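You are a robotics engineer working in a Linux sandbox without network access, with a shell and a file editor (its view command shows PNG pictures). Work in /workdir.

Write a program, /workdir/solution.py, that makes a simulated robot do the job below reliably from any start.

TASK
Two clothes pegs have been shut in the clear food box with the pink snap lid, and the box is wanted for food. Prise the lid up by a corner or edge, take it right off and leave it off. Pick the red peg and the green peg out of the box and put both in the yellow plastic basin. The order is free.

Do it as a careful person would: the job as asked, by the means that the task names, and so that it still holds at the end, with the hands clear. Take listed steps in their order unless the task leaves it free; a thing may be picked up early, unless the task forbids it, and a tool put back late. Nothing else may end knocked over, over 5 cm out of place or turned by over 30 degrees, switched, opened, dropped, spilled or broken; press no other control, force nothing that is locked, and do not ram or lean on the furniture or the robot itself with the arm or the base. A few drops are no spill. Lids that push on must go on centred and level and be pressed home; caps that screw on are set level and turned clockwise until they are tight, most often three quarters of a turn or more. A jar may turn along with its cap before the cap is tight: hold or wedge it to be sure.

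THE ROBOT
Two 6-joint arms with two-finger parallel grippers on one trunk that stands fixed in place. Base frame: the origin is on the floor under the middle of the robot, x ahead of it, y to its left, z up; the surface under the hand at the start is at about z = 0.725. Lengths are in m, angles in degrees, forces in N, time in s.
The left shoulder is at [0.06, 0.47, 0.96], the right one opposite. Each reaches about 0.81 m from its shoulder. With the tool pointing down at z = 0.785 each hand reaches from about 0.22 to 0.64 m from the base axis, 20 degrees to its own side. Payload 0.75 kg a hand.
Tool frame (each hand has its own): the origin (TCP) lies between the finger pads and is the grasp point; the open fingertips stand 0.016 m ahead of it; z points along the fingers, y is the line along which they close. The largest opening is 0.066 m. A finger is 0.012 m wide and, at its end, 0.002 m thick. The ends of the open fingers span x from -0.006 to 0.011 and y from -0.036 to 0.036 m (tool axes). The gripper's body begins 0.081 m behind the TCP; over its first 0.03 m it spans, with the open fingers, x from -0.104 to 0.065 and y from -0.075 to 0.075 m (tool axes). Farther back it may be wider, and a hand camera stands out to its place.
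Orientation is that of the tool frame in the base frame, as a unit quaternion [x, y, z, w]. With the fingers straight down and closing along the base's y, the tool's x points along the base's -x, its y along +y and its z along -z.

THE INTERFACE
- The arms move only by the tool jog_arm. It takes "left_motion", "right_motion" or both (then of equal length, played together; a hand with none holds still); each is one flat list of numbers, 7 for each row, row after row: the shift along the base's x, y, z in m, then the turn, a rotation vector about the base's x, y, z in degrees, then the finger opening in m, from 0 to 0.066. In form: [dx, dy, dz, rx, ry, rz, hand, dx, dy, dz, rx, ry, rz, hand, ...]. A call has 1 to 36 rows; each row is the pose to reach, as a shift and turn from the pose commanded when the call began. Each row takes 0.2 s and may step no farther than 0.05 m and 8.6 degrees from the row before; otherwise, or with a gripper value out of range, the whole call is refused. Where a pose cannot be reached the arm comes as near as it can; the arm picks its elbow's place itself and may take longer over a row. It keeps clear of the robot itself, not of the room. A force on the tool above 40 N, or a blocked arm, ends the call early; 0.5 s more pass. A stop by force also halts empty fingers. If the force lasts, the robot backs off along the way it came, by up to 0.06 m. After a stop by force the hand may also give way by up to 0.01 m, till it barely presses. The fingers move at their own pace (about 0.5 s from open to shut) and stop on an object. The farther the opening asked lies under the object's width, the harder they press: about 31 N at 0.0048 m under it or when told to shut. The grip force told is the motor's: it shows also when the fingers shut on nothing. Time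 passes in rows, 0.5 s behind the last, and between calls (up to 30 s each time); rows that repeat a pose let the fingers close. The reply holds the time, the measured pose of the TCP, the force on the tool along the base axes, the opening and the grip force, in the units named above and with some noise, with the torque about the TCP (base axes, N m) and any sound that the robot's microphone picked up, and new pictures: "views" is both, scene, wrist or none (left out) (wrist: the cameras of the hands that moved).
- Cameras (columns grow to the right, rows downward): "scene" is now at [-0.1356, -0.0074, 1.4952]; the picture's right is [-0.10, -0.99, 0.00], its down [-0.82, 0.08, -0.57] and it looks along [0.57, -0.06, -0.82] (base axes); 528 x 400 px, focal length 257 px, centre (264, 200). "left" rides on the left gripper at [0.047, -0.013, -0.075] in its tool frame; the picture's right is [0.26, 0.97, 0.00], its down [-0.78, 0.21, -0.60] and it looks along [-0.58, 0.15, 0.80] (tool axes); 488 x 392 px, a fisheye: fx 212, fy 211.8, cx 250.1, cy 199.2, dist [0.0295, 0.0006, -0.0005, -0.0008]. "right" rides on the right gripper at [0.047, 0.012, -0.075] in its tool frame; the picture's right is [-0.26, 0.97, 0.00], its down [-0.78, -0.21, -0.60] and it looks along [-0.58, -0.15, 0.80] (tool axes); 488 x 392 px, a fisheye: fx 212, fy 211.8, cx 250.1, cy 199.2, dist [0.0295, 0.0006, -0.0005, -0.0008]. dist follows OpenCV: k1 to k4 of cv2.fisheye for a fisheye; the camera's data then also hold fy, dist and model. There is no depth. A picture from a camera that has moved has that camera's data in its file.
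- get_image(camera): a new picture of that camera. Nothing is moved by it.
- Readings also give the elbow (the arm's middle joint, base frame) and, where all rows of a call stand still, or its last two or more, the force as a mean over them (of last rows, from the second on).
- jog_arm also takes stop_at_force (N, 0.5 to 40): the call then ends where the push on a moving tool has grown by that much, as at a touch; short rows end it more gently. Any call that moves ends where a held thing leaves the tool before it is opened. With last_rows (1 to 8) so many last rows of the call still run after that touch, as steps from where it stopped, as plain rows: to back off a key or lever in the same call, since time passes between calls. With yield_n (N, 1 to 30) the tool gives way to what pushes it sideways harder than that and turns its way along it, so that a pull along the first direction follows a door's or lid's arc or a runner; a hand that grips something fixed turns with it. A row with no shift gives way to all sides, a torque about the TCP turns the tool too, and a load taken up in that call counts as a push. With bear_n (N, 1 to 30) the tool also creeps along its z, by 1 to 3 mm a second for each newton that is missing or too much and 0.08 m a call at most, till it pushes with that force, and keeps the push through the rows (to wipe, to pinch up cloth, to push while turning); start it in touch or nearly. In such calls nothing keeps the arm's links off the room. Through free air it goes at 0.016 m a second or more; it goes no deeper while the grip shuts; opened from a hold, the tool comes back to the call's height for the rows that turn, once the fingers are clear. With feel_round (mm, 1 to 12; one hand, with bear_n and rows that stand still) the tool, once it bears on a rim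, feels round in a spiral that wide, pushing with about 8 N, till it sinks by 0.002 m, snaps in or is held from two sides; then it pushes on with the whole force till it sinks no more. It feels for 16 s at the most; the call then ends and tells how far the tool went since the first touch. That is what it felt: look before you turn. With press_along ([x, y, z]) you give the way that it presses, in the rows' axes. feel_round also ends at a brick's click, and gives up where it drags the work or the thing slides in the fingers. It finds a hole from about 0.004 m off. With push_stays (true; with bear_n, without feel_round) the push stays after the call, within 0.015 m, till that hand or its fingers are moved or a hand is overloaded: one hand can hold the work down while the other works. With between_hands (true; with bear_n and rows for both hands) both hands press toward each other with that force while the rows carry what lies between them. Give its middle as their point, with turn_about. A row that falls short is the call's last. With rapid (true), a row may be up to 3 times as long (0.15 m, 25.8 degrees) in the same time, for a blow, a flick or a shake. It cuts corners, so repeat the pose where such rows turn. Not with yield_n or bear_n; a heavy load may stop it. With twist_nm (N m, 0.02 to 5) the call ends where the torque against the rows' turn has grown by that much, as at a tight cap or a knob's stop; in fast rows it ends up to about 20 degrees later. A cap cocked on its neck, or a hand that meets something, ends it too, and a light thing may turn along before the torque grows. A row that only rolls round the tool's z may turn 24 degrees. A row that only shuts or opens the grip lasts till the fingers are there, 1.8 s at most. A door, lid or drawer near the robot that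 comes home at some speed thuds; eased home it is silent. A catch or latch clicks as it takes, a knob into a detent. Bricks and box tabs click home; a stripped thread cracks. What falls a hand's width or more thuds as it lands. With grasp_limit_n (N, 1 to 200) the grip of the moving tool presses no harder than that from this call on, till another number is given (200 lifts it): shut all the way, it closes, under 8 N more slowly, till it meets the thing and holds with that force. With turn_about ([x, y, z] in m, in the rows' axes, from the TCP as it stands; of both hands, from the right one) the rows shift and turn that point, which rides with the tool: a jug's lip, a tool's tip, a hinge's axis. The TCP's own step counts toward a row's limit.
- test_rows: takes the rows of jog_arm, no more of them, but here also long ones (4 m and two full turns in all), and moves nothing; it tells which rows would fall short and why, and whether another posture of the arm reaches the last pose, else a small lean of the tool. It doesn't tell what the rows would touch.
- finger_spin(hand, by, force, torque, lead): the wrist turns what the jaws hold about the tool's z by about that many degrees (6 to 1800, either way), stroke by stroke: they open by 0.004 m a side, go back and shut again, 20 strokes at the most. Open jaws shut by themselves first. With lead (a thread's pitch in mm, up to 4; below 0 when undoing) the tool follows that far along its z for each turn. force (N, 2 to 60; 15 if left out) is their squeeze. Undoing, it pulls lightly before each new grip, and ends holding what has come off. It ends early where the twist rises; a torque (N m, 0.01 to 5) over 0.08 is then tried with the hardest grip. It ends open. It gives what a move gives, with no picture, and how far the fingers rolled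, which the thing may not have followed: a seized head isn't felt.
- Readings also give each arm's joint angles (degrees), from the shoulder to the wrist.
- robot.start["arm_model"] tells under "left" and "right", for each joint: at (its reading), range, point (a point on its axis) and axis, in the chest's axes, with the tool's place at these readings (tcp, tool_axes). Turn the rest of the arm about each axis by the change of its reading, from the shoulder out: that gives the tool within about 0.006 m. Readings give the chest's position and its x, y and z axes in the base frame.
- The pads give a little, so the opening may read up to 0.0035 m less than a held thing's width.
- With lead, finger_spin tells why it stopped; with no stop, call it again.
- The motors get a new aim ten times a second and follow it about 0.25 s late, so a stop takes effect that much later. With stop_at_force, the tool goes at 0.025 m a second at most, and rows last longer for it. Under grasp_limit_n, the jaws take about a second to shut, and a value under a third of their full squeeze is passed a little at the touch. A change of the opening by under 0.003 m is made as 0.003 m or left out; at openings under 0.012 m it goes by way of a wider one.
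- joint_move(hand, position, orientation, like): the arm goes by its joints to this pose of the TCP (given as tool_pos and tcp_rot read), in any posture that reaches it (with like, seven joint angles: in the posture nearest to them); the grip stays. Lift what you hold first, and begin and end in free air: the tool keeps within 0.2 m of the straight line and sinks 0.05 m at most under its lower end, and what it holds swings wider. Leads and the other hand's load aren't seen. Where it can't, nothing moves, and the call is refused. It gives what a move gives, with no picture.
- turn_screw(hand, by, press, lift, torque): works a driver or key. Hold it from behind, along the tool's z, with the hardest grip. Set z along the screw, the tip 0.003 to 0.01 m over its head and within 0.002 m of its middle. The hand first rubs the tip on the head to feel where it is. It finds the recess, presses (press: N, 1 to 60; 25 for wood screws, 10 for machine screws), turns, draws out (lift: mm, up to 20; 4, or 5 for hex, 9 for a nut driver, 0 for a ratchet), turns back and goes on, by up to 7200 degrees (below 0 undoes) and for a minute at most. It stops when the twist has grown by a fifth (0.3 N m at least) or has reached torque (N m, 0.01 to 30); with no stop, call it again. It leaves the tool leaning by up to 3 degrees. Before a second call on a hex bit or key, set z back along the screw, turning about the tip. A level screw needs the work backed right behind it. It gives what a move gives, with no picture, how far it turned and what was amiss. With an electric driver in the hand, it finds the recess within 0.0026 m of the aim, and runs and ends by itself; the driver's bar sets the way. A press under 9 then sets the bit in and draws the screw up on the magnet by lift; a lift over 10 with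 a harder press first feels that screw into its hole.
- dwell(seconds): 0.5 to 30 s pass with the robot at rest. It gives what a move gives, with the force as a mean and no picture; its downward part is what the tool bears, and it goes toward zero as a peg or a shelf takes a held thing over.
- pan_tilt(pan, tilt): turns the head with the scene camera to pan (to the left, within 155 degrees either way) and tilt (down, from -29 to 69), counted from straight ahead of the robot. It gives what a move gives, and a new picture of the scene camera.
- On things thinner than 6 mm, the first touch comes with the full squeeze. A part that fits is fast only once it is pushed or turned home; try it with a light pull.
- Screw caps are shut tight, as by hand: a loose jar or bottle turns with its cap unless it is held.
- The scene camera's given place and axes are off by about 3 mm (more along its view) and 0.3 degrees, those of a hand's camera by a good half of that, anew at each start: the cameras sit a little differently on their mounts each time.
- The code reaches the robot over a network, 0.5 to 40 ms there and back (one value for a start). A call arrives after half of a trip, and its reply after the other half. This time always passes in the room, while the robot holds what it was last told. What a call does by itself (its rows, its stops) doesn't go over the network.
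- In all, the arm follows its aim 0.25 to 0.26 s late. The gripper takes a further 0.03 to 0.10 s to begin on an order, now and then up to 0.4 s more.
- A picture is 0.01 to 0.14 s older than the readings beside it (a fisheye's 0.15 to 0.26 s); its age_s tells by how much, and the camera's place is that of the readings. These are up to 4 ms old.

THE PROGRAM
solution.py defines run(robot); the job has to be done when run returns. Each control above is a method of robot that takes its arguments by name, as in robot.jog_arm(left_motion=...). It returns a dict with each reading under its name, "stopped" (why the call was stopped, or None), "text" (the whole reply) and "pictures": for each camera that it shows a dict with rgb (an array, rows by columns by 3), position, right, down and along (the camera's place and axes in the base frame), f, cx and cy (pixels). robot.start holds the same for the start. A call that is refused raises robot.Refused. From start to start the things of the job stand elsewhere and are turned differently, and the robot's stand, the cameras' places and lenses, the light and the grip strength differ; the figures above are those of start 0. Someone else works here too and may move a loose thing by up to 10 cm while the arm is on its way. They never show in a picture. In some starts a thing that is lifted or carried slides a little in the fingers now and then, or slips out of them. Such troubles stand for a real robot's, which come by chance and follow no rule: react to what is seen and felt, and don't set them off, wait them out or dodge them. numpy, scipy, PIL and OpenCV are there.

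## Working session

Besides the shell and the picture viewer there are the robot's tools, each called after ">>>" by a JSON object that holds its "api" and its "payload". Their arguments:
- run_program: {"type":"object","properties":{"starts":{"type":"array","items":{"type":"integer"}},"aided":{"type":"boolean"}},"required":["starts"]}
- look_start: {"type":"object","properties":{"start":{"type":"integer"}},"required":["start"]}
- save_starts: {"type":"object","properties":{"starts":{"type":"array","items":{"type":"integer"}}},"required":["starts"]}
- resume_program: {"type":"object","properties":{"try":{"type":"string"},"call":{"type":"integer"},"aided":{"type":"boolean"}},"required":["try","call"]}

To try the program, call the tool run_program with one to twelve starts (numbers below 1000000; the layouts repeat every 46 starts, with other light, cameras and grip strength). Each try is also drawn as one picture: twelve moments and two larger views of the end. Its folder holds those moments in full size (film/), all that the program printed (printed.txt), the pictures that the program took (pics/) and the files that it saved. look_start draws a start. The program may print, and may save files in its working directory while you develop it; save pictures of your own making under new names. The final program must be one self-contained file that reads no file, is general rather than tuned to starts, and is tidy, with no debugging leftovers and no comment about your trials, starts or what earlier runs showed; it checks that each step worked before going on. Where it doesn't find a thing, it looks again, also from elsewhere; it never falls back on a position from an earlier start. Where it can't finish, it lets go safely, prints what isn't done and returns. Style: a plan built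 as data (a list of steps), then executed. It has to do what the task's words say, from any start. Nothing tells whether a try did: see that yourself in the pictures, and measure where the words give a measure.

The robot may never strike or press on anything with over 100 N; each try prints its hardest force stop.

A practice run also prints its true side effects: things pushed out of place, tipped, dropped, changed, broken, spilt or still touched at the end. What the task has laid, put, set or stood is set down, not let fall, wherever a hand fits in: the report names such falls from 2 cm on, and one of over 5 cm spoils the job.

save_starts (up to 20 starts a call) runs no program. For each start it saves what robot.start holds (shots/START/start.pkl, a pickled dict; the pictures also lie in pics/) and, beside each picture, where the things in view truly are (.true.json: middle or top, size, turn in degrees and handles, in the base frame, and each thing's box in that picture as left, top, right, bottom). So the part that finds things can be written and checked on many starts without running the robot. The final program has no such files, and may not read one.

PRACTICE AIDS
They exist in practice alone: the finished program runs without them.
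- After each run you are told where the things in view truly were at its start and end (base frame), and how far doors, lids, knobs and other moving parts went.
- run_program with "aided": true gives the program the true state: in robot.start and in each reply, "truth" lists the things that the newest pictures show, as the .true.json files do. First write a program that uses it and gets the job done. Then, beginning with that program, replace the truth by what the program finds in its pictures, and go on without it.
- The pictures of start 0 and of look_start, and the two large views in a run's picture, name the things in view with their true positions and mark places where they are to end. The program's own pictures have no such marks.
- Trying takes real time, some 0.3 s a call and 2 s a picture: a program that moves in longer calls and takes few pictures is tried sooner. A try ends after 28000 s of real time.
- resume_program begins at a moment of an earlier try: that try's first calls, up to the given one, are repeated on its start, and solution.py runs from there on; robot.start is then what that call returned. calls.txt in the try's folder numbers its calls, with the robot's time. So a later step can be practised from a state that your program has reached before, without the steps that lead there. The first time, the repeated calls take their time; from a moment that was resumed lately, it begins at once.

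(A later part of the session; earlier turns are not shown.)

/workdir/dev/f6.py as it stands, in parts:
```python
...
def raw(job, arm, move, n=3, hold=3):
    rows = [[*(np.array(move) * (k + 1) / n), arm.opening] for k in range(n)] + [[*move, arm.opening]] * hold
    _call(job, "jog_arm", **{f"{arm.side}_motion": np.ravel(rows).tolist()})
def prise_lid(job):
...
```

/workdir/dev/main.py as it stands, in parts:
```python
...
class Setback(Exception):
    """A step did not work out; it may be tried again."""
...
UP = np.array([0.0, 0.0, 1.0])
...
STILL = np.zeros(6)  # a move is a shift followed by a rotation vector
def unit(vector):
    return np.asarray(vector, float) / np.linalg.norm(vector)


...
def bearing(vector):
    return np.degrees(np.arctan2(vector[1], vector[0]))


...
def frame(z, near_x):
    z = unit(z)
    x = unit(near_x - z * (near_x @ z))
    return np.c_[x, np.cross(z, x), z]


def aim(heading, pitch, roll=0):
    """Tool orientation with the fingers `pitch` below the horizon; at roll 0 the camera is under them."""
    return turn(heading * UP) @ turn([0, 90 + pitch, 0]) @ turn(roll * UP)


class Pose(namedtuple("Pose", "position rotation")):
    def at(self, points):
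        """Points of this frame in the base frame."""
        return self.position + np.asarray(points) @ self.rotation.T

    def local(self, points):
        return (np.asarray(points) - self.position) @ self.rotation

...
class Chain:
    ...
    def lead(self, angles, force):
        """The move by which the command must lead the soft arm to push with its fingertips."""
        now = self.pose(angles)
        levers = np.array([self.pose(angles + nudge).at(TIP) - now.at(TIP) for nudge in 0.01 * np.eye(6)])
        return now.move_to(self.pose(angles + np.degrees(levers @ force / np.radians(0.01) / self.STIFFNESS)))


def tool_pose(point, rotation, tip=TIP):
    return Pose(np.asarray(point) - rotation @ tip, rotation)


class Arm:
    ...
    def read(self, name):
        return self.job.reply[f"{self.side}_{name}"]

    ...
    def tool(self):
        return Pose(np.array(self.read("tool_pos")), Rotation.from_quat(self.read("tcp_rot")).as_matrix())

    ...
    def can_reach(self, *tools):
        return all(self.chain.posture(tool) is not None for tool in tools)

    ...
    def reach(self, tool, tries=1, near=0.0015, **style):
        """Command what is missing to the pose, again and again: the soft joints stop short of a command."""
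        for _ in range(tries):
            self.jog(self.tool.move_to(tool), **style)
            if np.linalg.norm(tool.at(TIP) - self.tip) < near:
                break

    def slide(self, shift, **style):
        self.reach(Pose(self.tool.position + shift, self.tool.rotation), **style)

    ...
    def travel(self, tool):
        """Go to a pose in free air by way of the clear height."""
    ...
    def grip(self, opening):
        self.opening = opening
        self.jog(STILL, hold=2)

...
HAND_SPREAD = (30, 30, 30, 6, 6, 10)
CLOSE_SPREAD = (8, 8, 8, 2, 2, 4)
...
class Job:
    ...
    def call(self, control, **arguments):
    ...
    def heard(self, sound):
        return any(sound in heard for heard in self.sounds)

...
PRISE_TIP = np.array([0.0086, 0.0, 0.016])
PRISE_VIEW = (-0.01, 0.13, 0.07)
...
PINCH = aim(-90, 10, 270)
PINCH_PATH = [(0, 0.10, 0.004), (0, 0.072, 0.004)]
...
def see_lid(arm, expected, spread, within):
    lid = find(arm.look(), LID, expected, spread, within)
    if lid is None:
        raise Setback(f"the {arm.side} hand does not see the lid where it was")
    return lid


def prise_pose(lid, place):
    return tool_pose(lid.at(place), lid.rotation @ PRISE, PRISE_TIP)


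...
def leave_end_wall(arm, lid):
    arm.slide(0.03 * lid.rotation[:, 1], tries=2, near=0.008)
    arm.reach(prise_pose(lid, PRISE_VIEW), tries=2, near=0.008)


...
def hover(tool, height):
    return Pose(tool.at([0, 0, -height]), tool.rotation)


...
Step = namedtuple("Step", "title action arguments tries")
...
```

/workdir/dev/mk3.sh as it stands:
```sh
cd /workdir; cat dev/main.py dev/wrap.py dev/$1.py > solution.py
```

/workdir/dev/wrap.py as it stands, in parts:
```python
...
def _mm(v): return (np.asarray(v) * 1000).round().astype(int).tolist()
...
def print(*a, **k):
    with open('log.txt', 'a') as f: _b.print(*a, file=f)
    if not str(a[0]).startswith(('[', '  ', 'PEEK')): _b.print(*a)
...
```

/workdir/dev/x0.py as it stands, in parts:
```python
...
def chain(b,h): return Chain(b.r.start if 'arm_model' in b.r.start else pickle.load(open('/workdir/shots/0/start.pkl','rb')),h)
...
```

>>> {"api": "run_program", "payload": {"starts": [0,1], "aided": true}}

```text
start 0: the program ran to its end; ended at 71 s after 53 calls; force stops 0; side effects: none; picture: runs/032_start0/film.png
truly, at the start (base frame, m): food box middle [0.45, 0.02, 0.789], turned 90.0 degrees; plastic basin middle [0.364, -0.228, 0.751], turned -159.0 degrees; lid middle [0.45, 0.02, 0.816], turned 90.0 degrees; round chopping board middle [0.47, 0.02, 0.742], turned 90.0 degrees; clothes peg middle [0.651, 0.214, 0.73], turned 90.0 degrees; clothes peg jaw middle [0.651, 0.225, 0.73], turned to -0.0 degrees (shut 0.0, open 26.0)
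truly, at the end (base frame, m): food box middle [0.451, 0.019, 0.789], turned 90.0 degrees; plastic basin middle [0.364, -0.228, 0.751], turned -159.0 degrees; lid middle [0.451, 0.019, 0.816], turned 90.0 degrees; clothes peg jaw middle [0.467, 0.043, 0.769], turned to -0.0 degrees (shut 0.0, open 26.0); round chopping board middle [0.47, 0.02, 0.742], turned 90.0 degrees; clothes peg middle [0.651, 0.214, 0.73], turned 90.0 degrees; clothes peg jaw middle [0.651, 0.225, 0.73], turned to -0.0 degrees (shut 0.0, open 26.0)
truly, parts that move: clothes peg jaw turns from 0 (shut) to 26 (open) degrees: -0 at the start, -0 to -0 on the way, -0 at the end; clothes peg jaw turns from 0 (shut) to 26 (open) degrees: -0 at the start, -0 to -0 on the way, -0 at the end; clothes peg jaw turns from 0 (shut) to 26 (open) degrees: -0 at the start, -0 to -0 on the way, -0 at the end; clothes peg jaw turns from 0 (shut) to 26 (open) degrees: -0 at the start, -0 to -0 on the way, -0 at the end; clothes peg jaw turns from 0 (shut) to 26 (open) degrees: -0 at the start, -0 to -0 on the way, -0 at the end; clothes peg jaw turns from 0 (shut) to 26 (open) degrees: -0 at the start, -0 to -0 on the way, -0 at the end; clothes peg jaw turns from 0 (shut) to 26 (open) degrees: -0 at the start, -0 to -0 on the way, -0 at the end; clothes peg jaw turns from 0 (shut) to 26 (open) degrees: -0 at the start, -0 to -0 on the way, -0 at the end
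free x [14.5, 85.5, -31.9] F[-9, 3, 7] [-11.9, 89.0, -42.4] F[8, -3, -7] [14.1, 86.8, -32.0] F[-10, 4, 7] [3.3, 86.9, -37.4] F[7, -2, -2]
free z [-0.0, 88.9, -33.9] F[7, -3, -14] [1.9, 86.8, -41.0] F[-12, 9, 18] [1.0, 88.7, -34.0] F[8, -5, -14] [1.7, 88.1, -32.0] F[-5, 4, 8]
pushed [4.5, 77.0, -31.5] [-4.3, 13.6, 8.6]
push x [16.1, 76.0, -32.4] F[-11, 18, 6] [-10.8, 75.7, -39.7] F[10, 6, -11] [15.4, 74.6, -31.2] F[-11, 16, 8] [5.3, 74.7, -35.4] F[10, 5, 1]
push z [-1.3, 74.6, -34.7] F[8, 4, -16] [1.1, 73.5, -38.7] F[-15, 22, 19] [-1.9, 73.8, -33.6] F[8, 2, -17] [0.5, 73.8, -30.4] F[-4, 12, 7]
Done: the lid is off and both pegs are in the basin.

start 1: the program ran to its end; ended at 71 s after 52 calls; force stops 0; side effects: none; picture: runs/032_start1/film.png
truly, at the start (base frame, m): food box middle [0.408, 0.1, 0.789], turned 90.0 degrees; plastic basin middle [0.443, -0.183, 0.751], turned 169.0 degrees; lid middle [0.408, 0.1, 0.816], turned 90.0 degrees; round chopping board middle [0.428, 0.1, 0.742], turned 90.0 degrees; clothes peg middle [0.609, 0.294, 0.73], turned 90.0 degrees; clothes peg jaw middle [0.609, 0.305, 0.73], turned to -0.0 degrees (shut 0.0, open 26.0)
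truly, at the end (base frame, m): food box middle [0.412, 0.098, 0.789], turned 87.0 degrees; plastic basin middle [0.443, -0.183, 0.751], turned 169.0 degrees; lid middle [0.412, 0.098, 0.816], turned 87.0 degrees; round chopping board middle [0.428, 0.1, 0.742], turned 90.0 degrees
truly, parts that move: clothes peg jaw turns from 0 (shut) to 26 (open) degrees: -0 at the start, -0 to -0 on the way, -0 at the end; clothes peg jaw turns from 0 (shut) to 26 (open) degrees: -0 at the start, -0 to -0 on the way, -0 at the end; clothes peg jaw turns from 0 (shut) to 26 (open) degrees: -0 at the start, -0 to -0 on the way, -0 at the end; clothes peg jaw turns from 0 (shut) to 26 (open) degrees: -0 at the start, -0 to -0 on the way, -0 at the end; clothes peg jaw turns from 0 (shut) to 26 (open) degrees: -0 at the start, -0 to -0 on the way, -0 at the end; clothes peg jaw turns from 0 (shut) to 26 (open) degrees: -0 at the start, -0 to -0 on the way, -0 at the end; clothes peg jaw turns from 0 (shut) to 26 (open) degrees: -0 at the start, -0 to -0 on the way, -0 at the end; clothes peg jaw turns from 0 (shut) to 26 (open) degrees: -0 at the start, -0 to -0 on the way, -0 at the end
free x [13.0, 84.6, -30.4] F[-9, 1, 9] [-10.2, 87.1, -35.3] F[8, -1, -3] [13.8, 83.7, -31.0] F[-9, 2, 7] [3.6, 85.9, -33.4] F[7, -2, 0]
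free z [0.3, 86.8, -28.2] F[7, -2, -15] [-0.1, 86.1, -41.1] F[-14, 6, 22] [0.5, 86.6, -28.0] F[7, -2, -15] [-0.6, 86.4, -32.5] F[-6, 2, 10]
pushed [9.2, 77.3, -27.8] [-1.5, 11.1, -14.2]
push x [21.5, 76.1, -24.7] F[-9, 14, -2] [1.5, 77.9, -23.7] F[13, 9, -12] [20.1, 73.5, -20.3] F[-12, 14, 4] [15.1, 74.4, -19.4] F[12, 7, -8]
push z [11.6, 75.5, -13.2] F[6, 8, -17] [13.7, 74.1, -22.3] F[-7, 14, 13] [10.9, 75.2, -13.2] F[7, 7, -17] [11.0, 74.9, -13.3] F[-9, 14, 11]
Done: the lid is off and both pegs are in the basin.
```

```bash
cd /workdir && ls runs/032_start0/film; python3 -c "
from PIL import Image
im=Image.open('runs/032_start0/film.png'); print(im.size)
import glob
for f in sorted(glob.glob('runs/032_start0/film/*'))[:2]: print(f, Image.open(f).size)
"; cat dev/show.py
```

```text
00_0s.png
01_6s.png
02_7s.png
03_20s.png
04_25s.png
05_31s.png
06_38s.png
07_43s.png
08_49s.png
09_60s.png
10_66s.png
11_71s.png
(1280, 1000)
runs/032_start0/film/00_0s.png (640, 400)
runs/032_start0/film/01_6s.png (640, 400)
import sys,numpy as np
from PIL import Image,ImageDraw
# usage: show.py out scale cols file[:l,t,r,b] ...
out,S,cols=sys.argv[1],float(sys.argv[2]),int(sys.argv[3]); ims=[]
import pickle
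for a in sys.argv[4:]:
    f,*c=a.split(':')
    im=Image.fromarray(pickle.load(open(f,'rb'))['pic']['rgb']) if f.endswith('.pkl') else Image.open(f).convert('RGB')
    if c: im=im.crop([int(v) for v in c[0].split(',')])
    im=im.resize((int(im.width*S),int(im.height*S)),Image.BICUBIC)
    ImageDraw.Draw(im).text((3,3),'/'.join(f.split('/')[-3:]),fill=(0,255,0))
    ims.append(im)
w=max(i.width for i in ims);h=max(i.height for i in ims)
M=Image.new('RGB',(w*cols,h*((len(ims)+cols-1)//cols)))
for k,i in enumerate(ims): M.paste(i,(k%cols*w,k//cols*h))
M.save(out)
```

View /workdir/runs/032_start0/film.png

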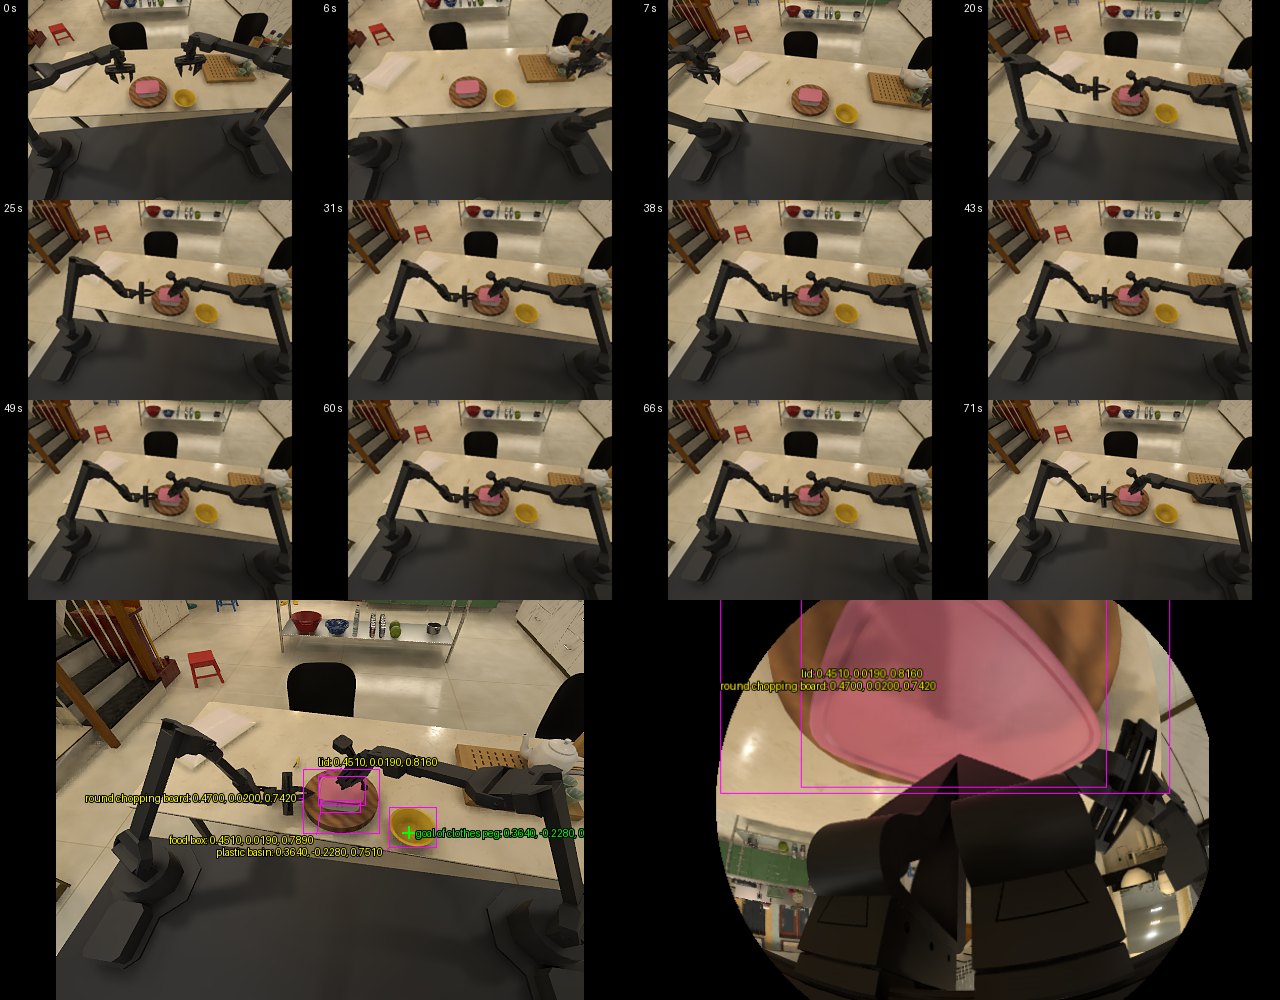

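```bash
cd /workdir && cat > dev/f7.py <<'EOF'

PRISE = aim(-66, 18, 225)
PRISE_PATH = [(0.006, 0.10, 0.005), (0.006, 0.09, -0.021), (0.006, 0.0745, -0.022)]
HOLD_OPENING = 0.014
HOLD_PATH = [(-0.02, -0.11, 0.10), (0, -0.082, 0.03), (0, -0.079, -0.002)]
def hold_poses(arm, lid, rotation):
    corner = 0.0086 if rotation[:, 0] @ lid.rotation[:, 0] * (rotation[:, 2] @ lid.rotation[:, 0]) < 0 else -0.001
    return [tool_pose(lid.at(place), rotation, np.array([corner, 0, 0.016])) for place in HOLD_PATH]
def hold_rotation(arm, lid):
    radial = bearing(lid.at(HOLD_PATH[-1]) - arm.chain.shoulder)
    for pitch in (42, 38, 34, 30):
        for swing in (30, 20, 10, 0):
            z = aim(radial + swing, pitch)[:, 2]
            rotation = frame(z, -lid.rotation[:, 0])
            if arm.can_reach(*hold_poses(arm, lid, rotation)):
                print('hold', round(radial + swing), pitch)
                return rotation
def both(job, leads, n=4):
    job.call("jog_arm", **{f"{arm.side}_motion": np.ravel([[*(lead * (k + 1) / n), arm.opening] for k in range(n)]).tolist() for arm, lead in zip(job.arms, leads)})
def state(job):
    T = job.robot.get_image(camera='left')['truth']
    return ' '.join(f"{t['name'][-3:]}{_mm(t['centre'])}{t['yaw']:.0f}/{t['tilt']}" for t in T if t['name'] in ('lid', 'food box')) + ''.join(f" {a.side[0]}F{np.round(a.read('wrist_force')).astype(int).tolist()}" for a in job.arms).replace(', ', ',')
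def prise_lid(job):
    left, right = job.arms
    block = hold_rotation(right, job.lid)
    if block is None: raise Setback('far')
    left.opening, right.opening = 0.026, HOLD_OPENING
    left.travel(prise_pose(job.lid, PRISE_VIEW))
    right.travel(hold_poses(right, job.lid, block)[0])
    lid, far_view = (see_lid(arm, job.lid, HAND_SPREAD, 0.05) for arm in job.arms)
    block = far_view.rotation @ job.lid.rotation.T @ block
    right.reach(hold_poses(right, far_view, block)[1], tries=2, near=0.005)
    far_view = see_lid(right, far_view, CLOSE_SPREAD, 0.02)
    right.reach(hold_poses(right, far_view, block)[2], tries=1, near=0.003, pace=0.01)
    down = right.chain.lead(right.angles, -10 * UP)
    both(job, [STILL, down], 2)
    far_view = see_lid(right, far_view, CLOSE_SPREAD, 0.02)
    print('right tips', [_mm(far_view.local(right.tool.at([0.004, s * right.read('opening') / 2, 0.016]))) for s in (-1, 1)], state(job))
    for H in (12, 17, 22, 27):
        left.grip(0.026)
        for place in PRISE_PATH[(H > 12) * 1:]:
            lid = see_lid(left, lid, HAND_SPREAD, 0.02)
            left.reach(prise_pose(lid, place), tries=2, near=0.003, pace=0.012)
        along = unit(lid.rotation[:, 1] * [1, 1, 0])
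        leads = [left.chain.lead(left.angles, -H * along + 1 * UP), right.chain.lead(right.angles, 0.85 * H * along)]
        both(job, leads)
        lid = see_lid(left, lid, HAND_SPREAD, 0.02)
        print('H', H, 'tip', _mm(lid.local(left.tool.at(PRISE_TIP))), (left.tool.rotation[:, 1] @ lid.rotation).round(2)[1], state(job))
        left.grip(0.056)
        print('  >', end='') if 0 else None
        print('-> open', job.heard('pop'), state(job))
        both(job, [-lead for lead in leads])
        if job.heard('pop'): break
    both(job, [STILL, -down], 2)
    right.reach(hover(right.tool, 0.03))
    leave_end_wall(left, lid)
    print('off', state(job))
PLAN = [Step("find", survey, (), 1), Step("prise", prise_lid, (), 1)]
EOF
sh dev/mk3.sh f7
```

```text
(no output)
```

>>> {"api": "run_program", "payload": {"starts": [0,1,2,3], "aided": true}}

```text
start 0: the program ran to its end; ended at 75 s after 85 calls; force stops 0; side effects: none; picture: runs/033_start0/film.png
truly, at the start (base frame, m): food box middle [0.45, 0.02, 0.789], turned 90.0 degrees; plastic basin middle [0.364, -0.228, 0.751], turned -159.0 degrees; lid middle [0.45, 0.02, 0.816], turned 90.0 degrees; round chopping board middle [0.47, 0.02, 0.742], turned 90.0 degrees; clothes peg middle [0.651, 0.214, 0.73], turned 90.0 degrees; clothes peg jaw middle [0.651, 0.225, 0.73], turned to -0.0 degrees (shut 0.0, open 26.0)
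truly, at the end (base frame, m): food box middle [0.455, 0.01, 0.789], turned 86.0 degrees; plastic basin middle [0.364, -0.228, 0.751], turned -159.0 degrees; clothes peg jaw middle [0.472, 0.034, 0.769], turned to -0.0 degrees (shut 0.0, open 26.0); lid middle [0.455, 0.01, 0.816], turned 86.0 degrees; round chopping board middle [0.47, 0.02, 0.742], turned 90.0 degrees; clothes peg middle [0.651, 0.214, 0.73], turned 90.0 degrees; clothes peg jaw middle [0.651, 0.225, 0.73], turned to -0.0 degrees (shut 0.0, open 26.0)
truly, parts that move: clothes peg jaw turns from 0 (shut) to 26 (open) degrees: -0 at the start, -0 to -0 on the way, -0 at the end; clothes peg jaw turns from 0 (shut) to 26 (open) degrees: -0 at the start, -0 to -0 on the way, -0 at the end; clothes peg jaw turns from 0 (shut) to 26 (open) degrees: -0 at the start, -0 to -0 on the way, -0 at the end; clothes peg jaw turns from 0 (shut) to 26 (open) degrees: -0 at the start, -0 to -0 on the way, -0 at the end; clothes peg jaw turns from 0 (shut) to 26 (open) degrees: -0 at the start, -0 to -0 on the way, -0 at the end; clothes peg jaw turns from 0 (shut) to 26 (open) degrees: -0 at the start, -0 to -0 on the way, -0 at the end; clothes peg jaw turns from 0 (shut) to 26 (open) degrees: -0 at the start, -0 to -0 on the way, -0 at the end; clothes peg jaw turns from 0 (shut) to 26 (open) degrees: -0 at the start, -0 to -0 on the way, -0 at the end
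hold 76 42
right tips [[4, -84, -5], [4, -74, 6]] box[450, 21, 789]90/0 lid[450, 21, 816]90/0 lF[-1,0,5] rF[-9,-7,18]
H 12 tip [7, 75, -22] -0.09 box[451, 22, 789]91/0 lid[451, 22, 816]91/0 lF[-6,14,5] rF[-1,-9,15]
-> open False box[453, 22, 792]89/3 lid[453, 20, 820]89/3 lF[-2,16,8] rF[-1,-8,14]
H 17 tip [6, 75, -20] -0.08 box[452, 21, 791]90/2 lid[452, 20, 819]90/2 lF[-6,16,4] rF[-5,-14,14]
-> open False box[454, 21, 794]89/4 lid[454, 18, 821]89/5 lF[-6,16,4] rF[-2,-12,15]
H 22 tip [8, 75, -19] -0.08 box[454, 21, 792]88/3 lid[454, 19, 820]88/3 lF[-10,19,6] rF[0,-14,14]
-> open False box[458, 20, 795]86/5 lid[457, 17, 822]86/5 lF[-6,18,5] rF[1,-13,13]
H 27 tip [9, 75, -20] -0.07 box[456, 20, 793]87/4 lid[456, 18, 820]87/4 lF[-5,23,4] rF[-2,-17,12]
-> open False box[459, 19, 795]86/6 lid[458, 17, 823]86/6 lF[-9,24,4] rF[-1,-18,13]
prise: stopped in row 2 (right hand): the held thing left the tool; the commanded pose is now the measured one
Not done: prise

start 1: the program ran to its end; ended at 75 s after 84 calls; force stops 0; side effects: none; picture: runs/033_start1/film.png
truly, at the start (base frame, m): food box middle [0.408, 0.1, 0.789], turned 90.0 degrees; plastic basin middle [0.443, -0.183, 0.751], turned 169.0 degrees; lid middle [0.408, 0.1, 0.816], turned 90.0 degrees; round chopping board middle [0.428, 0.1, 0.742], turned 90.0 degrees; clothes peg middle [0.609, 0.294, 0.73], turned 90.0 degrees; clothes peg jaw middle [0.609, 0.305, 0.73], turned to -0.0 degrees (shut 0.0, open 26.0)
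truly, at the end (base frame, m): food box middle [0.414, 0.09, 0.789], turned 84.0 degrees; plastic basin middle [0.443, -0.183, 0.751], turned 169.0 degrees; clothes peg jaw middle [0.432, 0.115, 0.769], turned to -0.0 degrees (shut 0.0, open 26.0); clothes peg jaw middle [0.408, 0.096, 0.769], turned to -0.0 degrees (shut 0.0, open 26.0); lid middle [0.414, 0.09, 0.816], turned 84.0 degrees; round chopping board middle [0.428, 0.1, 0.742], turned 90.0 degrees; clothes peg middle [0.609, 0.294, 0.73], turned 90.0 degrees; clothes peg jaw middle [0.609, 0.305, 0.73], turned to -0.0 degrees (shut 0.0, open 26.0)
truly, parts that move: clothes peg jaw turns from 0 (shut) to 26 (open) degrees: -0 at the start, -0 to -0 on the way, -0 at the end; clothes peg jaw turns from 0 (shut) to 26 (open) degrees: -0 at the start, -0 to -0 on the way, -0 at the end; clothes peg jaw turns from 0 (shut) to 26 (open) degrees: -0 at the start, -0 to -0 on the way, -0 at the end; clothes peg jaw turns from 0 (shut) to 26 (open) degrees: -0 at the start, -0 to -0 on the way, -0 at the end; clothes peg jaw turns from 0 (shut) to 26 (open) degrees: -0 at the start, -0 to -0 on the way, -0 at the end; clothes peg jaw turns from 0 (shut) to 26 (open) degrees: -0 at the start, -0 to -0 on the way, -0 at the end; clothes peg jaw turns from 0 (shut) to 26 (open) degrees: -0 at the start, -0 to -0 on the way, -0 at the end; clothes peg jaw turns from 0 (shut) to 26 (open) degrees: -0 at the start, -0 to -0 on the way, -0 at the end
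hold 84 42
right tips [[3, -84, -6], [3, -74, 5]] box[408, 101, 789]90/0 lid[408, 101, 816]90/0 lF[0,0,4] rF[-7,-9,18]
H 12 tip [8, 75, -23] -0.09 box[409, 102, 789]90/1 lid[409, 101, 817]90/1 lF[-8,12,8] rF[2,-8,14]
-> open False box[409, 101, 790]89/1 lid[409, 100, 818]89/1 lF[-7,15,11] rF[2,-6,13]
H 17 tip [6, 74, -23] -0.08 box[408, 101, 790]91/1 lid[408, 100, 817]91/1 lF[-7,15,6] rF[-4,-14,12]
-> open False box[410, 99, 792]88/3 lid[410, 98, 819]88/3 lF[-7,15,9] rF[0,-9,13]
H 22 tip [6, 74, -19] -0.07 box[411, 99, 791]88/2 lid[410, 98, 818]88/2 lF[-9,12,8] rF[2,-9,12]
-> open False box[414, 98, 794]86/4 lid[413, 96, 821]86/5 lF[-6,14,4] rF[-4,-16,13]
H 27 tip [8, 74, -19] -0.08 box[414, 97, 793]86/4 lid[414, 95, 820]86/4 lF[-8,20,5] rF[-4,-18,13]
-> open False box[418, 96, 795]84/6 lid[417, 94, 822]84/6 lF[-5,19,4] rF[-4,-20,13]
prise: stopped in row 2 (right hand): the held thing left the tool; the commanded pose is now the measured one
Not done: prise

start 2: the program ran to its end; ended at 76 s after 85 calls; force stops 0; side effects: none; picture: runs/033_start2/film.png
truly, at the start (base frame, m): food box middle [0.4, 0.109, 0.789], turned 90.0 degrees; plastic basin middle [0.384, -0.127, 0.751], turned -9.0 degrees; lid middle [0.4, 0.109, 0.816], turned 90.0 degrees; round chopping board middle [0.42, 0.109, 0.742], turned 90.0 degrees; clothes peg middle [0.601, 0.303, 0.73], turned 90.0 degrees; clothes peg jaw middle [0.601, 0.314, 0.73], turned to -0.0 degrees (shut 0.0, open 26.0); tea cup middle [0.501, -0.519, 0.781], turned 90.0 degrees; tea tray middle [0.615, -0.45, 0.742], turned 87.0 degrees
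truly, at the end (base frame, m): food box middle [0.407, 0.103, 0.789], turned 87.0 degrees; plastic basin middle [0.384, -0.127, 0.751], turned -9.0 degrees; clothes peg jaw middle [0.424, 0.128, 0.769], turned to -0.0 degrees (shut 0.0, open 26.0); lid middle [0.407, 0.103, 0.816], turned 87.0 degrees; round chopping board middle [0.42, 0.109, 0.742], turned 90.0 degrees; clothes peg middle [0.601, 0.303, 0.73], turned 90.0 degrees; clothes peg jaw middle [0.601, 0.314, 0.73], turned to -0.0 degrees (shut 0.0, open 26.0)
truly, parts that move: clothes peg jaw turns from 0 (shut) to 26 (open) degrees: -0 at the start, -0 to -0 on the way, -0 at the end; clothes peg jaw turns from 0 (shut) to 26 (open) degrees: -0 at the start, -0 to -0 on the way, -0 at the end; clothes peg jaw turns from 0 (shut) to 26 (open) degrees: -0 at the start, -0 to -0 on the way, -0 at the end; clothes peg jaw turns from 0 (shut) to 26 (open) degrees: -0 at the start, -0 to -0 on the way, -0 at the end; clothes peg jaw turns from 0 (shut) to 26 (open) degrees: -0 at the start, -0 to -0 on the way, -0 at the end; clothes peg jaw turns from 0 (shut) to 26 (open) degrees: -0 at the start, -0 to -0 on the way, -0 at the end; clothes peg jaw turns from 0 (shut) to 26 (open) degrees: -0 at the start, -0 to -0 on the way, -0 at the end; clothes peg jaw turns from 0 (shut) to 26 (open) degrees: -0 at the start, -0 to -0 on the way, -0 at the end
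hold 86 42
right tips [[4, -84, -4], [4, -74, 8]] box[401, 111, 789]90/0 lid[401, 111, 816]90/0 lF[-2,1,6] rF[-8,-10,17]
H 12 tip [7, 74, -22] -0.08 box[401, 112, 789]90/0 lid[401, 112, 816]90/0 lF[-5,12,8] rF[-1,-10,17]
-> open False box[403, 111, 792]89/3 lid[402, 110, 819]89/3 lF[-5,16,15] rF[0,-9,15]
H 17 tip [5, 74, -22] -0.07 box[400, 111, 789]91/0 lid[400, 110, 816]91/0 lF[-6,12,5] rF[-6,-14,14]
-> open False box[403, 110, 792]89/3 lid[403, 109, 819]89/3 lF[-6,17,10] rF[0,-12,14]
H 22 tip [8, 75, -19] -0.07 box[403, 110, 790]90/1 lid[403, 110, 817]90/1 lF[-5,17,-10] rF[0,-11,13]
-> open False box[406, 109, 793]88/4 lid[406, 107, 820]88/4 lF[-3,17,-11] rF[0,-15,14]
H 27 tip [9, 75, -19] -0.07 box[406, 109, 791]88/2 lid[406, 108, 818]88/2 lF[-10,20,7] rF[1,-15,12]
-> open False box[409, 109, 793]87/4 lid[409, 107, 820]87/4 lF[-7,20,5] rF[2,-15,14]
prise: stopped in row 2 (right hand): the held thing left the tool; the commanded pose is now the measured one
Not done: prise

start 3: the program ran to its end; ended at 76 s after 84 calls; force stops 0; side effects: none; picture: runs/033_start3/film.png
truly, at the start (base frame, m): food box middle [0.486, 0.05, 0.789], turned 90.0 degrees; plastic basin middle [0.524, -0.233, 0.751], turned 70.0 degrees; lid middle [0.486, 0.05, 0.816], turned 90.0 degrees; round chopping board middle [0.506, 0.05, 0.742], turned 90.0 degrees
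truly, at the end (base frame, m): food box middle [0.493, 0.04, 0.789], turned 86.0 degrees; plastic basin middle [0.524, -0.233, 0.751], turned 70.0 degrees; clothes peg jaw middle [0.51, 0.067, 0.769], turned to -0.0 degrees (shut 0.0, open 26.0); lid middle [0.493, 0.04, 0.816], turned 86.0 degrees; round chopping board middle [0.506, 0.05, 0.742], turned 90.0 degrees; clothes peg middle [0.687, 0.244, 0.73], turned 90.0 degrees; clothes peg jaw middle [0.687, 0.255, 0.73], turned to -0.0 degrees (shut 0.0, open 26.0)
truly, parts that move: clothes peg jaw turns from 0 (shut) to 26 (open) degrees: -0 at the start, -0 to -0 on the way, -0 at the end; clothes peg jaw turns from 0 (shut) to 26 (open) degrees: -0 at the start, -0 to -0 on the way, -0 at the end; clothes peg jaw turns from 0 (shut) to 26 (open) degrees: -0 at the start, -0 to -0 on the way, -0 at the end; clothes peg jaw turns from 0 (shut) to 26 (open) degrees: -0 at the start, -0 to -0 on the way, -0 at the end; clothes peg jaw turns from 0 (shut) to 26 (open) degrees: -0 at the start, -0 to -0 on the way, -0 at the end; clothes peg jaw turns from 0 (shut) to 26 (open) degrees: -0 at the start, -0 to -0 on the way, -0 at the end; clothes peg jaw turns from 0 (shut) to 26 (open) degrees: -0 at the start, -0 to -0 on the way, -0 at the end; clothes peg jaw turns from 0 (shut) to 26 (open) degrees: -0 at the start, -0 to -0 on the way, -0 at the end
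hold 76 42
right tips [[6, -85, -4], [6, -74, 7]] box[487, 52, 789]90/0 lid[487, 51, 816]90/0 lF[-1,1,5] rF[-2,-3,17]
H 12 tip [9, 74, -23] -0.09 box[487, 52, 789]90/0 lid[487, 52, 816]90/0 lF[-7,13,4] rF[-4,-11,16]
-> open False box[488, 52, 790]89/1 lid[488, 52, 817]89/1 lF[-2,13,7] rF[-2,-10,14]
H 17 tip [7, 75, -20] -0.09 box[487, 52, 789]91/1 lid[487, 52, 817]91/1 lF[-9,16,4] rF[-2,-11,15]
-> open False box[486, 51, 791]91/3 lid[486, 50, 819]91/3 lF[-3,14,4] rF[0,-7,13]
H 22 tip [5, 75, -16] -0.1 box[487, 50, 790]90/1 lid[487, 50, 817]90/1 lF[-7,17,2] rF[-5,-12,14]
-> open False box[489, 49, 792]89/3 lid[489, 47, 820]89/3 lF[-9,18,3] rF[-1,-12,14]
H 27 tip [5, 75, -17] -0.08 box[490, 48, 790]87/2 lid[490, 47, 818]87/2 lF[-6,20,4] rF[-2,-16,13]
-> open False box[493, 47, 793]86/4 lid[493, 45, 821]86/4 lF[-8,21,2] rF[0,-15,13]
prise: stopped in row 2 (right hand): the held thing left the tool; the commanded pose is now the measured one
Not done: prise
```

```bash
cd /workdir && for n in 005 006 007 008 009 010 011 012 013 014 015 018 019; do f=$(ls -d runs/${n}_*); m=""; for e in dev/e*.py; do if tail -c 300 $e | cmp -s - <(tail -c 300 $f/solution.py); then m=$e; fi; done; echo "$f $m $(wc -l < $f/printed.txt) pop:$(grep -c pop $f/printed.txt)"; done; wc -l dev/e*.py
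```

```text
runs/005_start0 dev/e2.py 140 pop:0
runs/006_start0  142 pop:0
runs/007_start0  146 pop:0
runs/008_start0 dev/e3.py 113 pop:0
runs/009_start0 dev/e4.py 43 pop:0
runs/010_start0 dev/e5.py 37 pop:0
runs/011_start0 dev/e6.py 62 pop:0
runs/012_start0  57 pop:0
runs/013_start0 dev/e7.py 27 pop:0
runs/014_start0 dev/e8.py 42 pop:2
runs/015_start0 dev/e9.py 51 pop:0
runs/018_start0 dev/e12.py 25 pop:0
runs/019_start0 dev/e13.py 39 pop:0
  19 dev/e1.py
   7 dev/e10.py
  16 dev/e11.py
  16 dev/e12.py
  20 dev/e13.py
  20 dev/e2.py
  15 dev/e3.py
  19 dev/e4.py
  20 dev/e5.py
  23 dev/e6.py
  13 dev/e7.py
  28 dev/e8.py
   9 dev/e9.py
 225 total
```

```bash
cd /workdir && cat dev/e3.py | cut -c1-220; tail -22 runs/008_start0/printed.txt | cut -c1-200; echo; echo ==== 014; tail -14 runs/014_start0/printed.txt | cut -c1-220; echo === 016; head -22 runs/016_start0/printed.txt | tail -8 | cut -c1-220
```

```text
def run(robot):
    b=Bot(robot); b.grip['left']=0.0
    c=np.array([0.456,0.014,0.816])
    Rg=aim(47,75,0);spot=np.array([0.018,-0.052,0.005])
    jm(b,'right',c+spot+[-0.02,-0.02,0.09],Rg)
    cl,Rl=see(b,'right',c)
    reach(b,'right',cl+Rl@(spot+[0,0,0.01])-Rg@TIP,Rg,grip=0.0,n=1)
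    b.go('right',hold=9,bear_n=30,press_along=[0,0,-1],push_stays=True)
    print(b.last['text'])
    b.shot('right')
    for k in range(5):
        b.by('left',[0,0,0.008],step=0.002)
        print('      R',b.last['right_tool_pos'],b.last['right_wrist_force'])
        b.shot('left')
    b.shot('scene')
       clothes peg [0.477, 0.04, 0.773] 96.0 4 [0.766, 0.781]
       lid [0.465, 0.024, 0.82] 95.0 4 [0.809, 0.832]
      R [0.4947, -0.0127, 0.84] [-5.4, -5.6, 33.7]
       food box [0.463, 0.025, 0.793] 95.0 4 [0.758, 0.827]
       clothes peg [0.455, 0.017, 0.774] 95.0 4 [0.766, 0.781]
       clothes peg [0.477, 0.04, 0.773] 96.0 4 [0.766, 0.781]
       lid [0.465, 0.024, 0.82] 95.0 4 [0.809, 0.832]
[27.8]  left p [0.4091 0.0996 0.8314] err [  2.3   4.6 -24.4] rerr [1.5 2.1 0.9] F [12.9, -11.7, -24.8] T [-0.39, -0.27, 0.12] op 0.0091 31.2 q [47.9, 36.5, 0.0, 126.2, 3.6, -59.0, -92.5] 
     extra {"left joints allow a turn about the tool's z of": [80.0, -260.0]}
       food box [0.463, 0.026, 0.795] 96.0 6 [0.757, 0.833]
       clothes peg [0.455, 0.019, 0.776] 95.0 6 [0.768, 0.785]
       clothes peg [0.476, 0.042, 0.776] 96.0 6 [0.768, 0.784]
       lid [0.465, 0.024, 0.823] 96.0 6 [0.807, 0.838]
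      R [0.4952, -0.0122, 0.8405] [-2.9, -2.9, 34.7]
       food box [0.463, 0.026, 0.795] 96.0 6 [0.757, 0.833]
       clothes peg [0.455, 0.019, 0.776] 95.0 6 [0.768, 0.785]
       clothes peg [0.476, 0.042, 0.776] 96.0 6 [0.768, 0.784]
       lid [0.465, 0.024, 0.823] 96.0 6 [0.807, 0.838]
       food box [0.463, 0.026, 0.795] 96.0 6 [0.757, 0.833]
       clothes peg [0.455, 0.019, 0.776] 95.0 6 [0.768, 0.785]
       clothes peg [0.476, 0.042, 0.776] 96.0 6 [0.768, 0.784]
       lid [0.465, 0.024, 0.823] 96.0 6 [0.807, 0.838]

==== 014
clock: 20.3
left_tool_pos: [0.4648, 0.1153, 0.7991]
left_tcp_rot: [-0.469, 0.633, -0.611, -0.074]
left_wrist_force: [-0.5, 0.5, 1.2]
left_mean force: [0.32, 0.14, 0.98]
left_torque: [0.32, 0.24, 0.13]
left_opening: 0.0396
left_grasp_force: 0.1
left_joint angles: [31.0, 45.4, 0.0, 114.1, 146.0, 58.5,
     lid [467.  25. 831.] [ 1.9 -2.1  4.5] 0.25 tip [  5.4  71.5 -32.3] y [-0.72 -0.15 -0.67] lid [0.457, 0.023, 0.827] 93.0 2 box [0.457, 0.02, 0.792] 93.0 3
       food box [0.457, 0.02, 0.792] 93.0 3 [0.759, 0.825]
       lid [0.457, 0.023, 0.827] 93.0 2 [0.819, 0.835]
       food box [0.457, 0.02, 0.792] 93.0 3 [0.759, 0.825]
       lid [0.457, 0.023, 0.827] 93.0 2 [0.819, 0.835]
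=== 016
[22.8] open l [465.3 115.1 801.6] e [4.  0.6 2.9] re [-0.7 -0.2  0.4] F [-11.1, 25.9, 9.9] T [-0.41, -0.1, 0.0] 0.0233 0.0  
     lid [466.  21. 821.] [-1.5 -2.1  3.1] 0.18 tip [  6.1  76.2 -15.1] y [-0.72 -0.14 -0.68] lid [0.456, 0.02, 0.817] 92.0 1 box [0.456, 0.019, 0.79] 92.0 1
       food box [0.456, 0.019, 0.79] 92.0 1 [0.76, 0.82]
       lid [0.456, 0.02, 0.817] 92.0 1 [0.811, 0.824]
[24.0] open l [462.5 112.8 799.6] e [ 1.2 -1.7  0.9] re [ 0.1 -0.6 -0.3] F [-6.2, 21.0, 6.6] T [-0.07, 0.03, -0.16] 0.0396 0.1  {'heard': 'pop'}
     lid [501.  25. 850.] [ 4.7 -5.2 63.9] 0.42 tip [ 41.5  62.2 -55. ] y [-0.54  0.52 -0.66] lid [0.454, 0.019, 0.837] 93.0 12 box [0.455, 0.018, 0.791] 93.0 2
       food box [0.455, 0.018, 0.791] 93.0 2 [0.759, 0.823]
       lid [0.455, 0.019, 0.837] 93.0 12 [0.815, 0.859]
```

```bash
cd /workdir && cat > dev/f8.py <<'EOF'

HOLD_TIP = np.array([0.0086, 0.0, 0.016])
HOLD_PATH = [(-0.02, -0.05, 0.10), (0, 0.02, 0.03), (0, 0.02, 0.004)]
def hold_rotation(arm, lid):
    radial = bearing(lid.at(HOLD_PATH[-1]) - arm.chain.shoulder)
    for pitch in (60, 55, 50, 45, 40, 35, 30, 25):
        rotation = aim(radial, pitch)
        if arm.can_reach(*(tool_pose(lid.at(place), rotation, HOLD_TIP) for place in [*HOLD_PATH, (0, 0.02, -0.015)])):
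            return rotation
def raw(job, arm, move, n=3, hold=0):
    rows = [[*(np.array(move) * (k + 1) / n), arm.opening] for k in range(n)] + [[*move, arm.opening]] * hold
    job.call("jog_arm", **{f"{arm.side}_motion": np.ravel(rows).tolist()})
def state(job):
    T = job.robot.get_image(camera='left')['truth']
    return ' '.join(f"{t['name'][-3:]}{_mm(t['centre'])}{t['yaw']:.0f}/{t['tilt']}" for t in T if t['name'] in ('lid', 'food box')) + ''.join(f" {a.side[0]}F{np.round(a.read('wrist_force')).astype(int).tolist()}" for a in job.arms).replace(', ', ',')
def prise_lid(job):
    left, right = job.arms
    block = hold_rotation(right, job.lid)
    left.opening, right.opening = 0.008, 0
    left.travel(prise_pose(job.lid, PRISE_VIEW))
    right.travel(tool_pose(job.lid.at(HOLD_PATH[0]), block, HOLD_TIP))
    lid, far_view = (see_lid(arm, job.lid, HAND_SPREAD, 0.05) for arm in job.arms)
    right.reach(tool_pose(far_view.at(HOLD_PATH[1]), block, HOLD_TIP), tries=2, near=0.005)
    right.reach(tool_pose(far_view.at(HOLD_PATH[2]), block, HOLD_TIP), tries=1, near=0.003, pace=0.01)
    raw(job, right, right.chain.lead(right.angles, np.array([0, 2, -25.])), 4)
    print('pressed', state(job))
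    for place in PRISE_PATH:
        lid = see_lid(left, lid, HAND_SPREAD, 0.02)
        left.reach(prise_pose(lid, place), tries=2, near=0.003, pace=0.012)
    lead = left.chain.lead(left.angles, -15 * unit(lid.rotation[:, 1] * [1, 1, 0]))
    raw(job, left, lead)
    print('pushed', state(job))
    left.grip(0.04)
    print('spread', job.heard('pop'), _mm(left.tip), state(job))
    up = left.chain.lead(left.angles, 8 * UP)
    for k in range(4):
        if job.heard('pop'): return
        raw(job, left, up)
        print('lift', job.heard('pop'), _mm(left.tip), state(job))
    if job.heard('pop'): return
    raw(job, left, -lead - 4 * up, 8)
    left.slide(0.025 * lid.rotation[:, 1])
    left.opening = 0.032
    for spot, pace in zip(PINCH_PATH, (0.02, 0.006)):
        left.reach(tool_pose(lid.at(spot), lid.rotation @ PINCH), tries=2, near=0.002, pace=pace)
    left.grip(0)
    up = left.chain.lead(left.angles, 8 * UP)
    for k in range(5):
        raw(job, left, up)
        print('pinch lift', job.heard('pop'), _mm(left.tip), left.read('opening'), state(job))
        if job.heard('pop'): return
PLAN = [Step("find", survey, (), 1), Step("prise", prise_lid, (), 1)]
EOF
sh dev/mk3.sh f8
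```

```text
(no output)
```

>>> {"api": "run_program", "payload": {"starts": [0,1], "aided": true}}

```text
start 0: the program ran to its end; ended at 53 s after 54 calls; force stops 1, the hardest at 40 N; side effects: food box is still touched; food box/cap is still touched; picture: runs/034_start0/film.png
truly, at the start (base frame, m): food box middle [0.45, 0.02, 0.789], turned 90.0 degrees; plastic basin middle [0.364, -0.228, 0.751], turned -159.0 degrees; lid middle [0.45, 0.02, 0.816], turned 90.0 degrees; round chopping board middle [0.47, 0.02, 0.742], turned 90.0 degrees; clothes peg middle [0.651, 0.214, 0.73], turned 90.0 degrees; clothes peg jaw middle [0.651, 0.225, 0.73], turned to -0.0 degrees (shut 0.0, open 26.0)
truly, at the end (base frame, m): food box middle [0.456, 0.018, 0.79], turned 87.0 degrees; clothes peg middle [0.447, 0.013, 0.771], turned 87.0 degrees; plastic basin middle [0.364, -0.228, 0.751], turned -159.0 degrees; clothes peg middle [0.473, 0.032, 0.771], turned 87.0 degrees; lid middle [0.456, 0.018, 0.817], turned 87.0 degrees; clothes peg jaw middle [0.473, 0.042, 0.771], turned to -0.0 degrees (shut 0.0, open 26.0); clothes peg jaw middle [0.447, 0.024, 0.771], turned to -0.0 degrees (shut 0.0, open 26.0); round chopping board middle [0.47, 0.02, 0.742], turned 90.0 degrees
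truly, parts that move: clothes peg jaw turns from 0 (shut) to 26 (open) degrees: -0 at the start, -0 to -0 on the way, -0 at the end; clothes peg jaw turns from 0 (shut) to 26 (open) degrees: -0 at the start, -0 to -0 on the way, -0 at the end; clothes peg jaw turns from 0 (shut) to 26 (open) degrees: -0 at the start, -0 to -0 on the way, -0 at the end; clothes peg jaw turns from 0 (shut) to 26 (open) degrees: -0 at the start, -0 to -0 on the way, -0 at the end; clothes peg jaw turns from 0 (shut) to 26 (open) degrees: -0 at the start, -0 to -0 on the way, -0 at the end; clothes peg jaw turns from 0 (shut) to 26 (open) degrees: -0 at the start, -0 to -0 on the way, -0 at the end; clothes peg jaw turns from 0 (shut) to 26 (open) degrees: -0 at the start, -0 to -0 on the way, -0 at the end; clothes peg jaw turns from 0 (shut) to 26 (open) degrees: -0 at the start, -0 to -0 on the way, -0 at the end
pressed box[450, 20, 788]90/0 lid[450, 20, 816]90/0 lF[0,1,6] rF[-14,-20,30]
pushed box[450, 21, 788]90/0 lid[450, 21, 816]90/0 lF[-12,17,9] rF[-8,-14,33]
spread False [462, 99, 794] box[451, 20, 788]89/0 lid[451, 20, 816]89/0 lF[-7,15,2] rF[-7,-13,33]
lift False [462, 99, 794] box[452, 19, 788]89/0 lid[452, 20, 816]89/0 lF[-9,14,-5] rF[-8,-12,33]
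lift False [464, 99, 794] box[452, 19, 788]89/0 lid[452, 19, 816]89/0 lF[-14,18,-15] rF[-7,-12,33]
lift False [466, 97, 795] box[454, 18, 788]88/0 lid[454, 18, 816]88/0 lF[-12,19,-20] rF[-5,-12,34]
lift False [470, 97, 797] box[455, 17, 789]87/0 lid[455, 17, 816]87/0 lF[-11,18,-27] rF[-5,-11,36]
pinch lift False [461, 95, 821] 0.0096 box[453, 19, 788]89/0 lid[453, 19, 816]89/0 lF[6,1,-13] rF[-1,-7,32]
pinch lift False [461, 95, 821] 0.0096 box[454, 19, 788]89/0 lid[454, 19, 816]89/0 lF[-3,3,-16] rF[-2,-7,34]
pinch lift False [462, 95, 821] 0.0096 box[454, 19, 788]89/0 lid[454, 19, 816]89/0 lF[1,5,-24] rF[0,-5,33]
pinch lift False [463, 94, 822] 0.0096 box[455, 19, 789]88/0 lid[455, 18, 816]88/0 lF[-5,8,-30] rF[0,-6,36]
prise: stopped in row 3 (left hand): the force on the tool passed its limit at 40 N (the readings are from after the stop); the commanded pose is now the measured one
Not done: prise

start 1: the program ran to its end; ended at 23 s after 16 calls; force stops 1, the hardest at 40 N; side effects: none; picture: runs/034_start1/film.png
truly, at the start (base frame, m): food box middle [0.408, 0.1, 0.789], turned 90.0 degrees; plastic basin middle [0.443, -0.183, 0.751], turned 169.0 degrees; lid middle [0.408, 0.1, 0.816], turned 90.0 degrees; round chopping board middle [0.428, 0.1, 0.742], turned 90.0 degrees; clothes peg middle [0.609, 0.294, 0.73], turned 90.0 degrees; clothes peg jaw middle [0.609, 0.305, 0.73], turned to -0.0 degrees (shut 0.0, open 26.0)
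truly, at the end (base frame, m): food box middle [0.409, 0.1, 0.789], turned 90.0 degrees; plastic basin middle [0.443, -0.183, 0.751], turned 169.0 degrees; lid middle [0.409, 0.1, 0.816], turned 90.0 degrees; round chopping board middle [0.428, 0.1, 0.742], turned 90.0 degrees
truly, parts that move: clothes peg jaw turns from 0 (shut) to 26 (open) degrees: -0 at the start, -0 to -0 on the way, -0 at the end
prise: stopped in row 4 (right hand): the force on the tool passed its limit at 40 N (the readings are from after the stop); the commanded pose is now the measured one
Not done: prise
```

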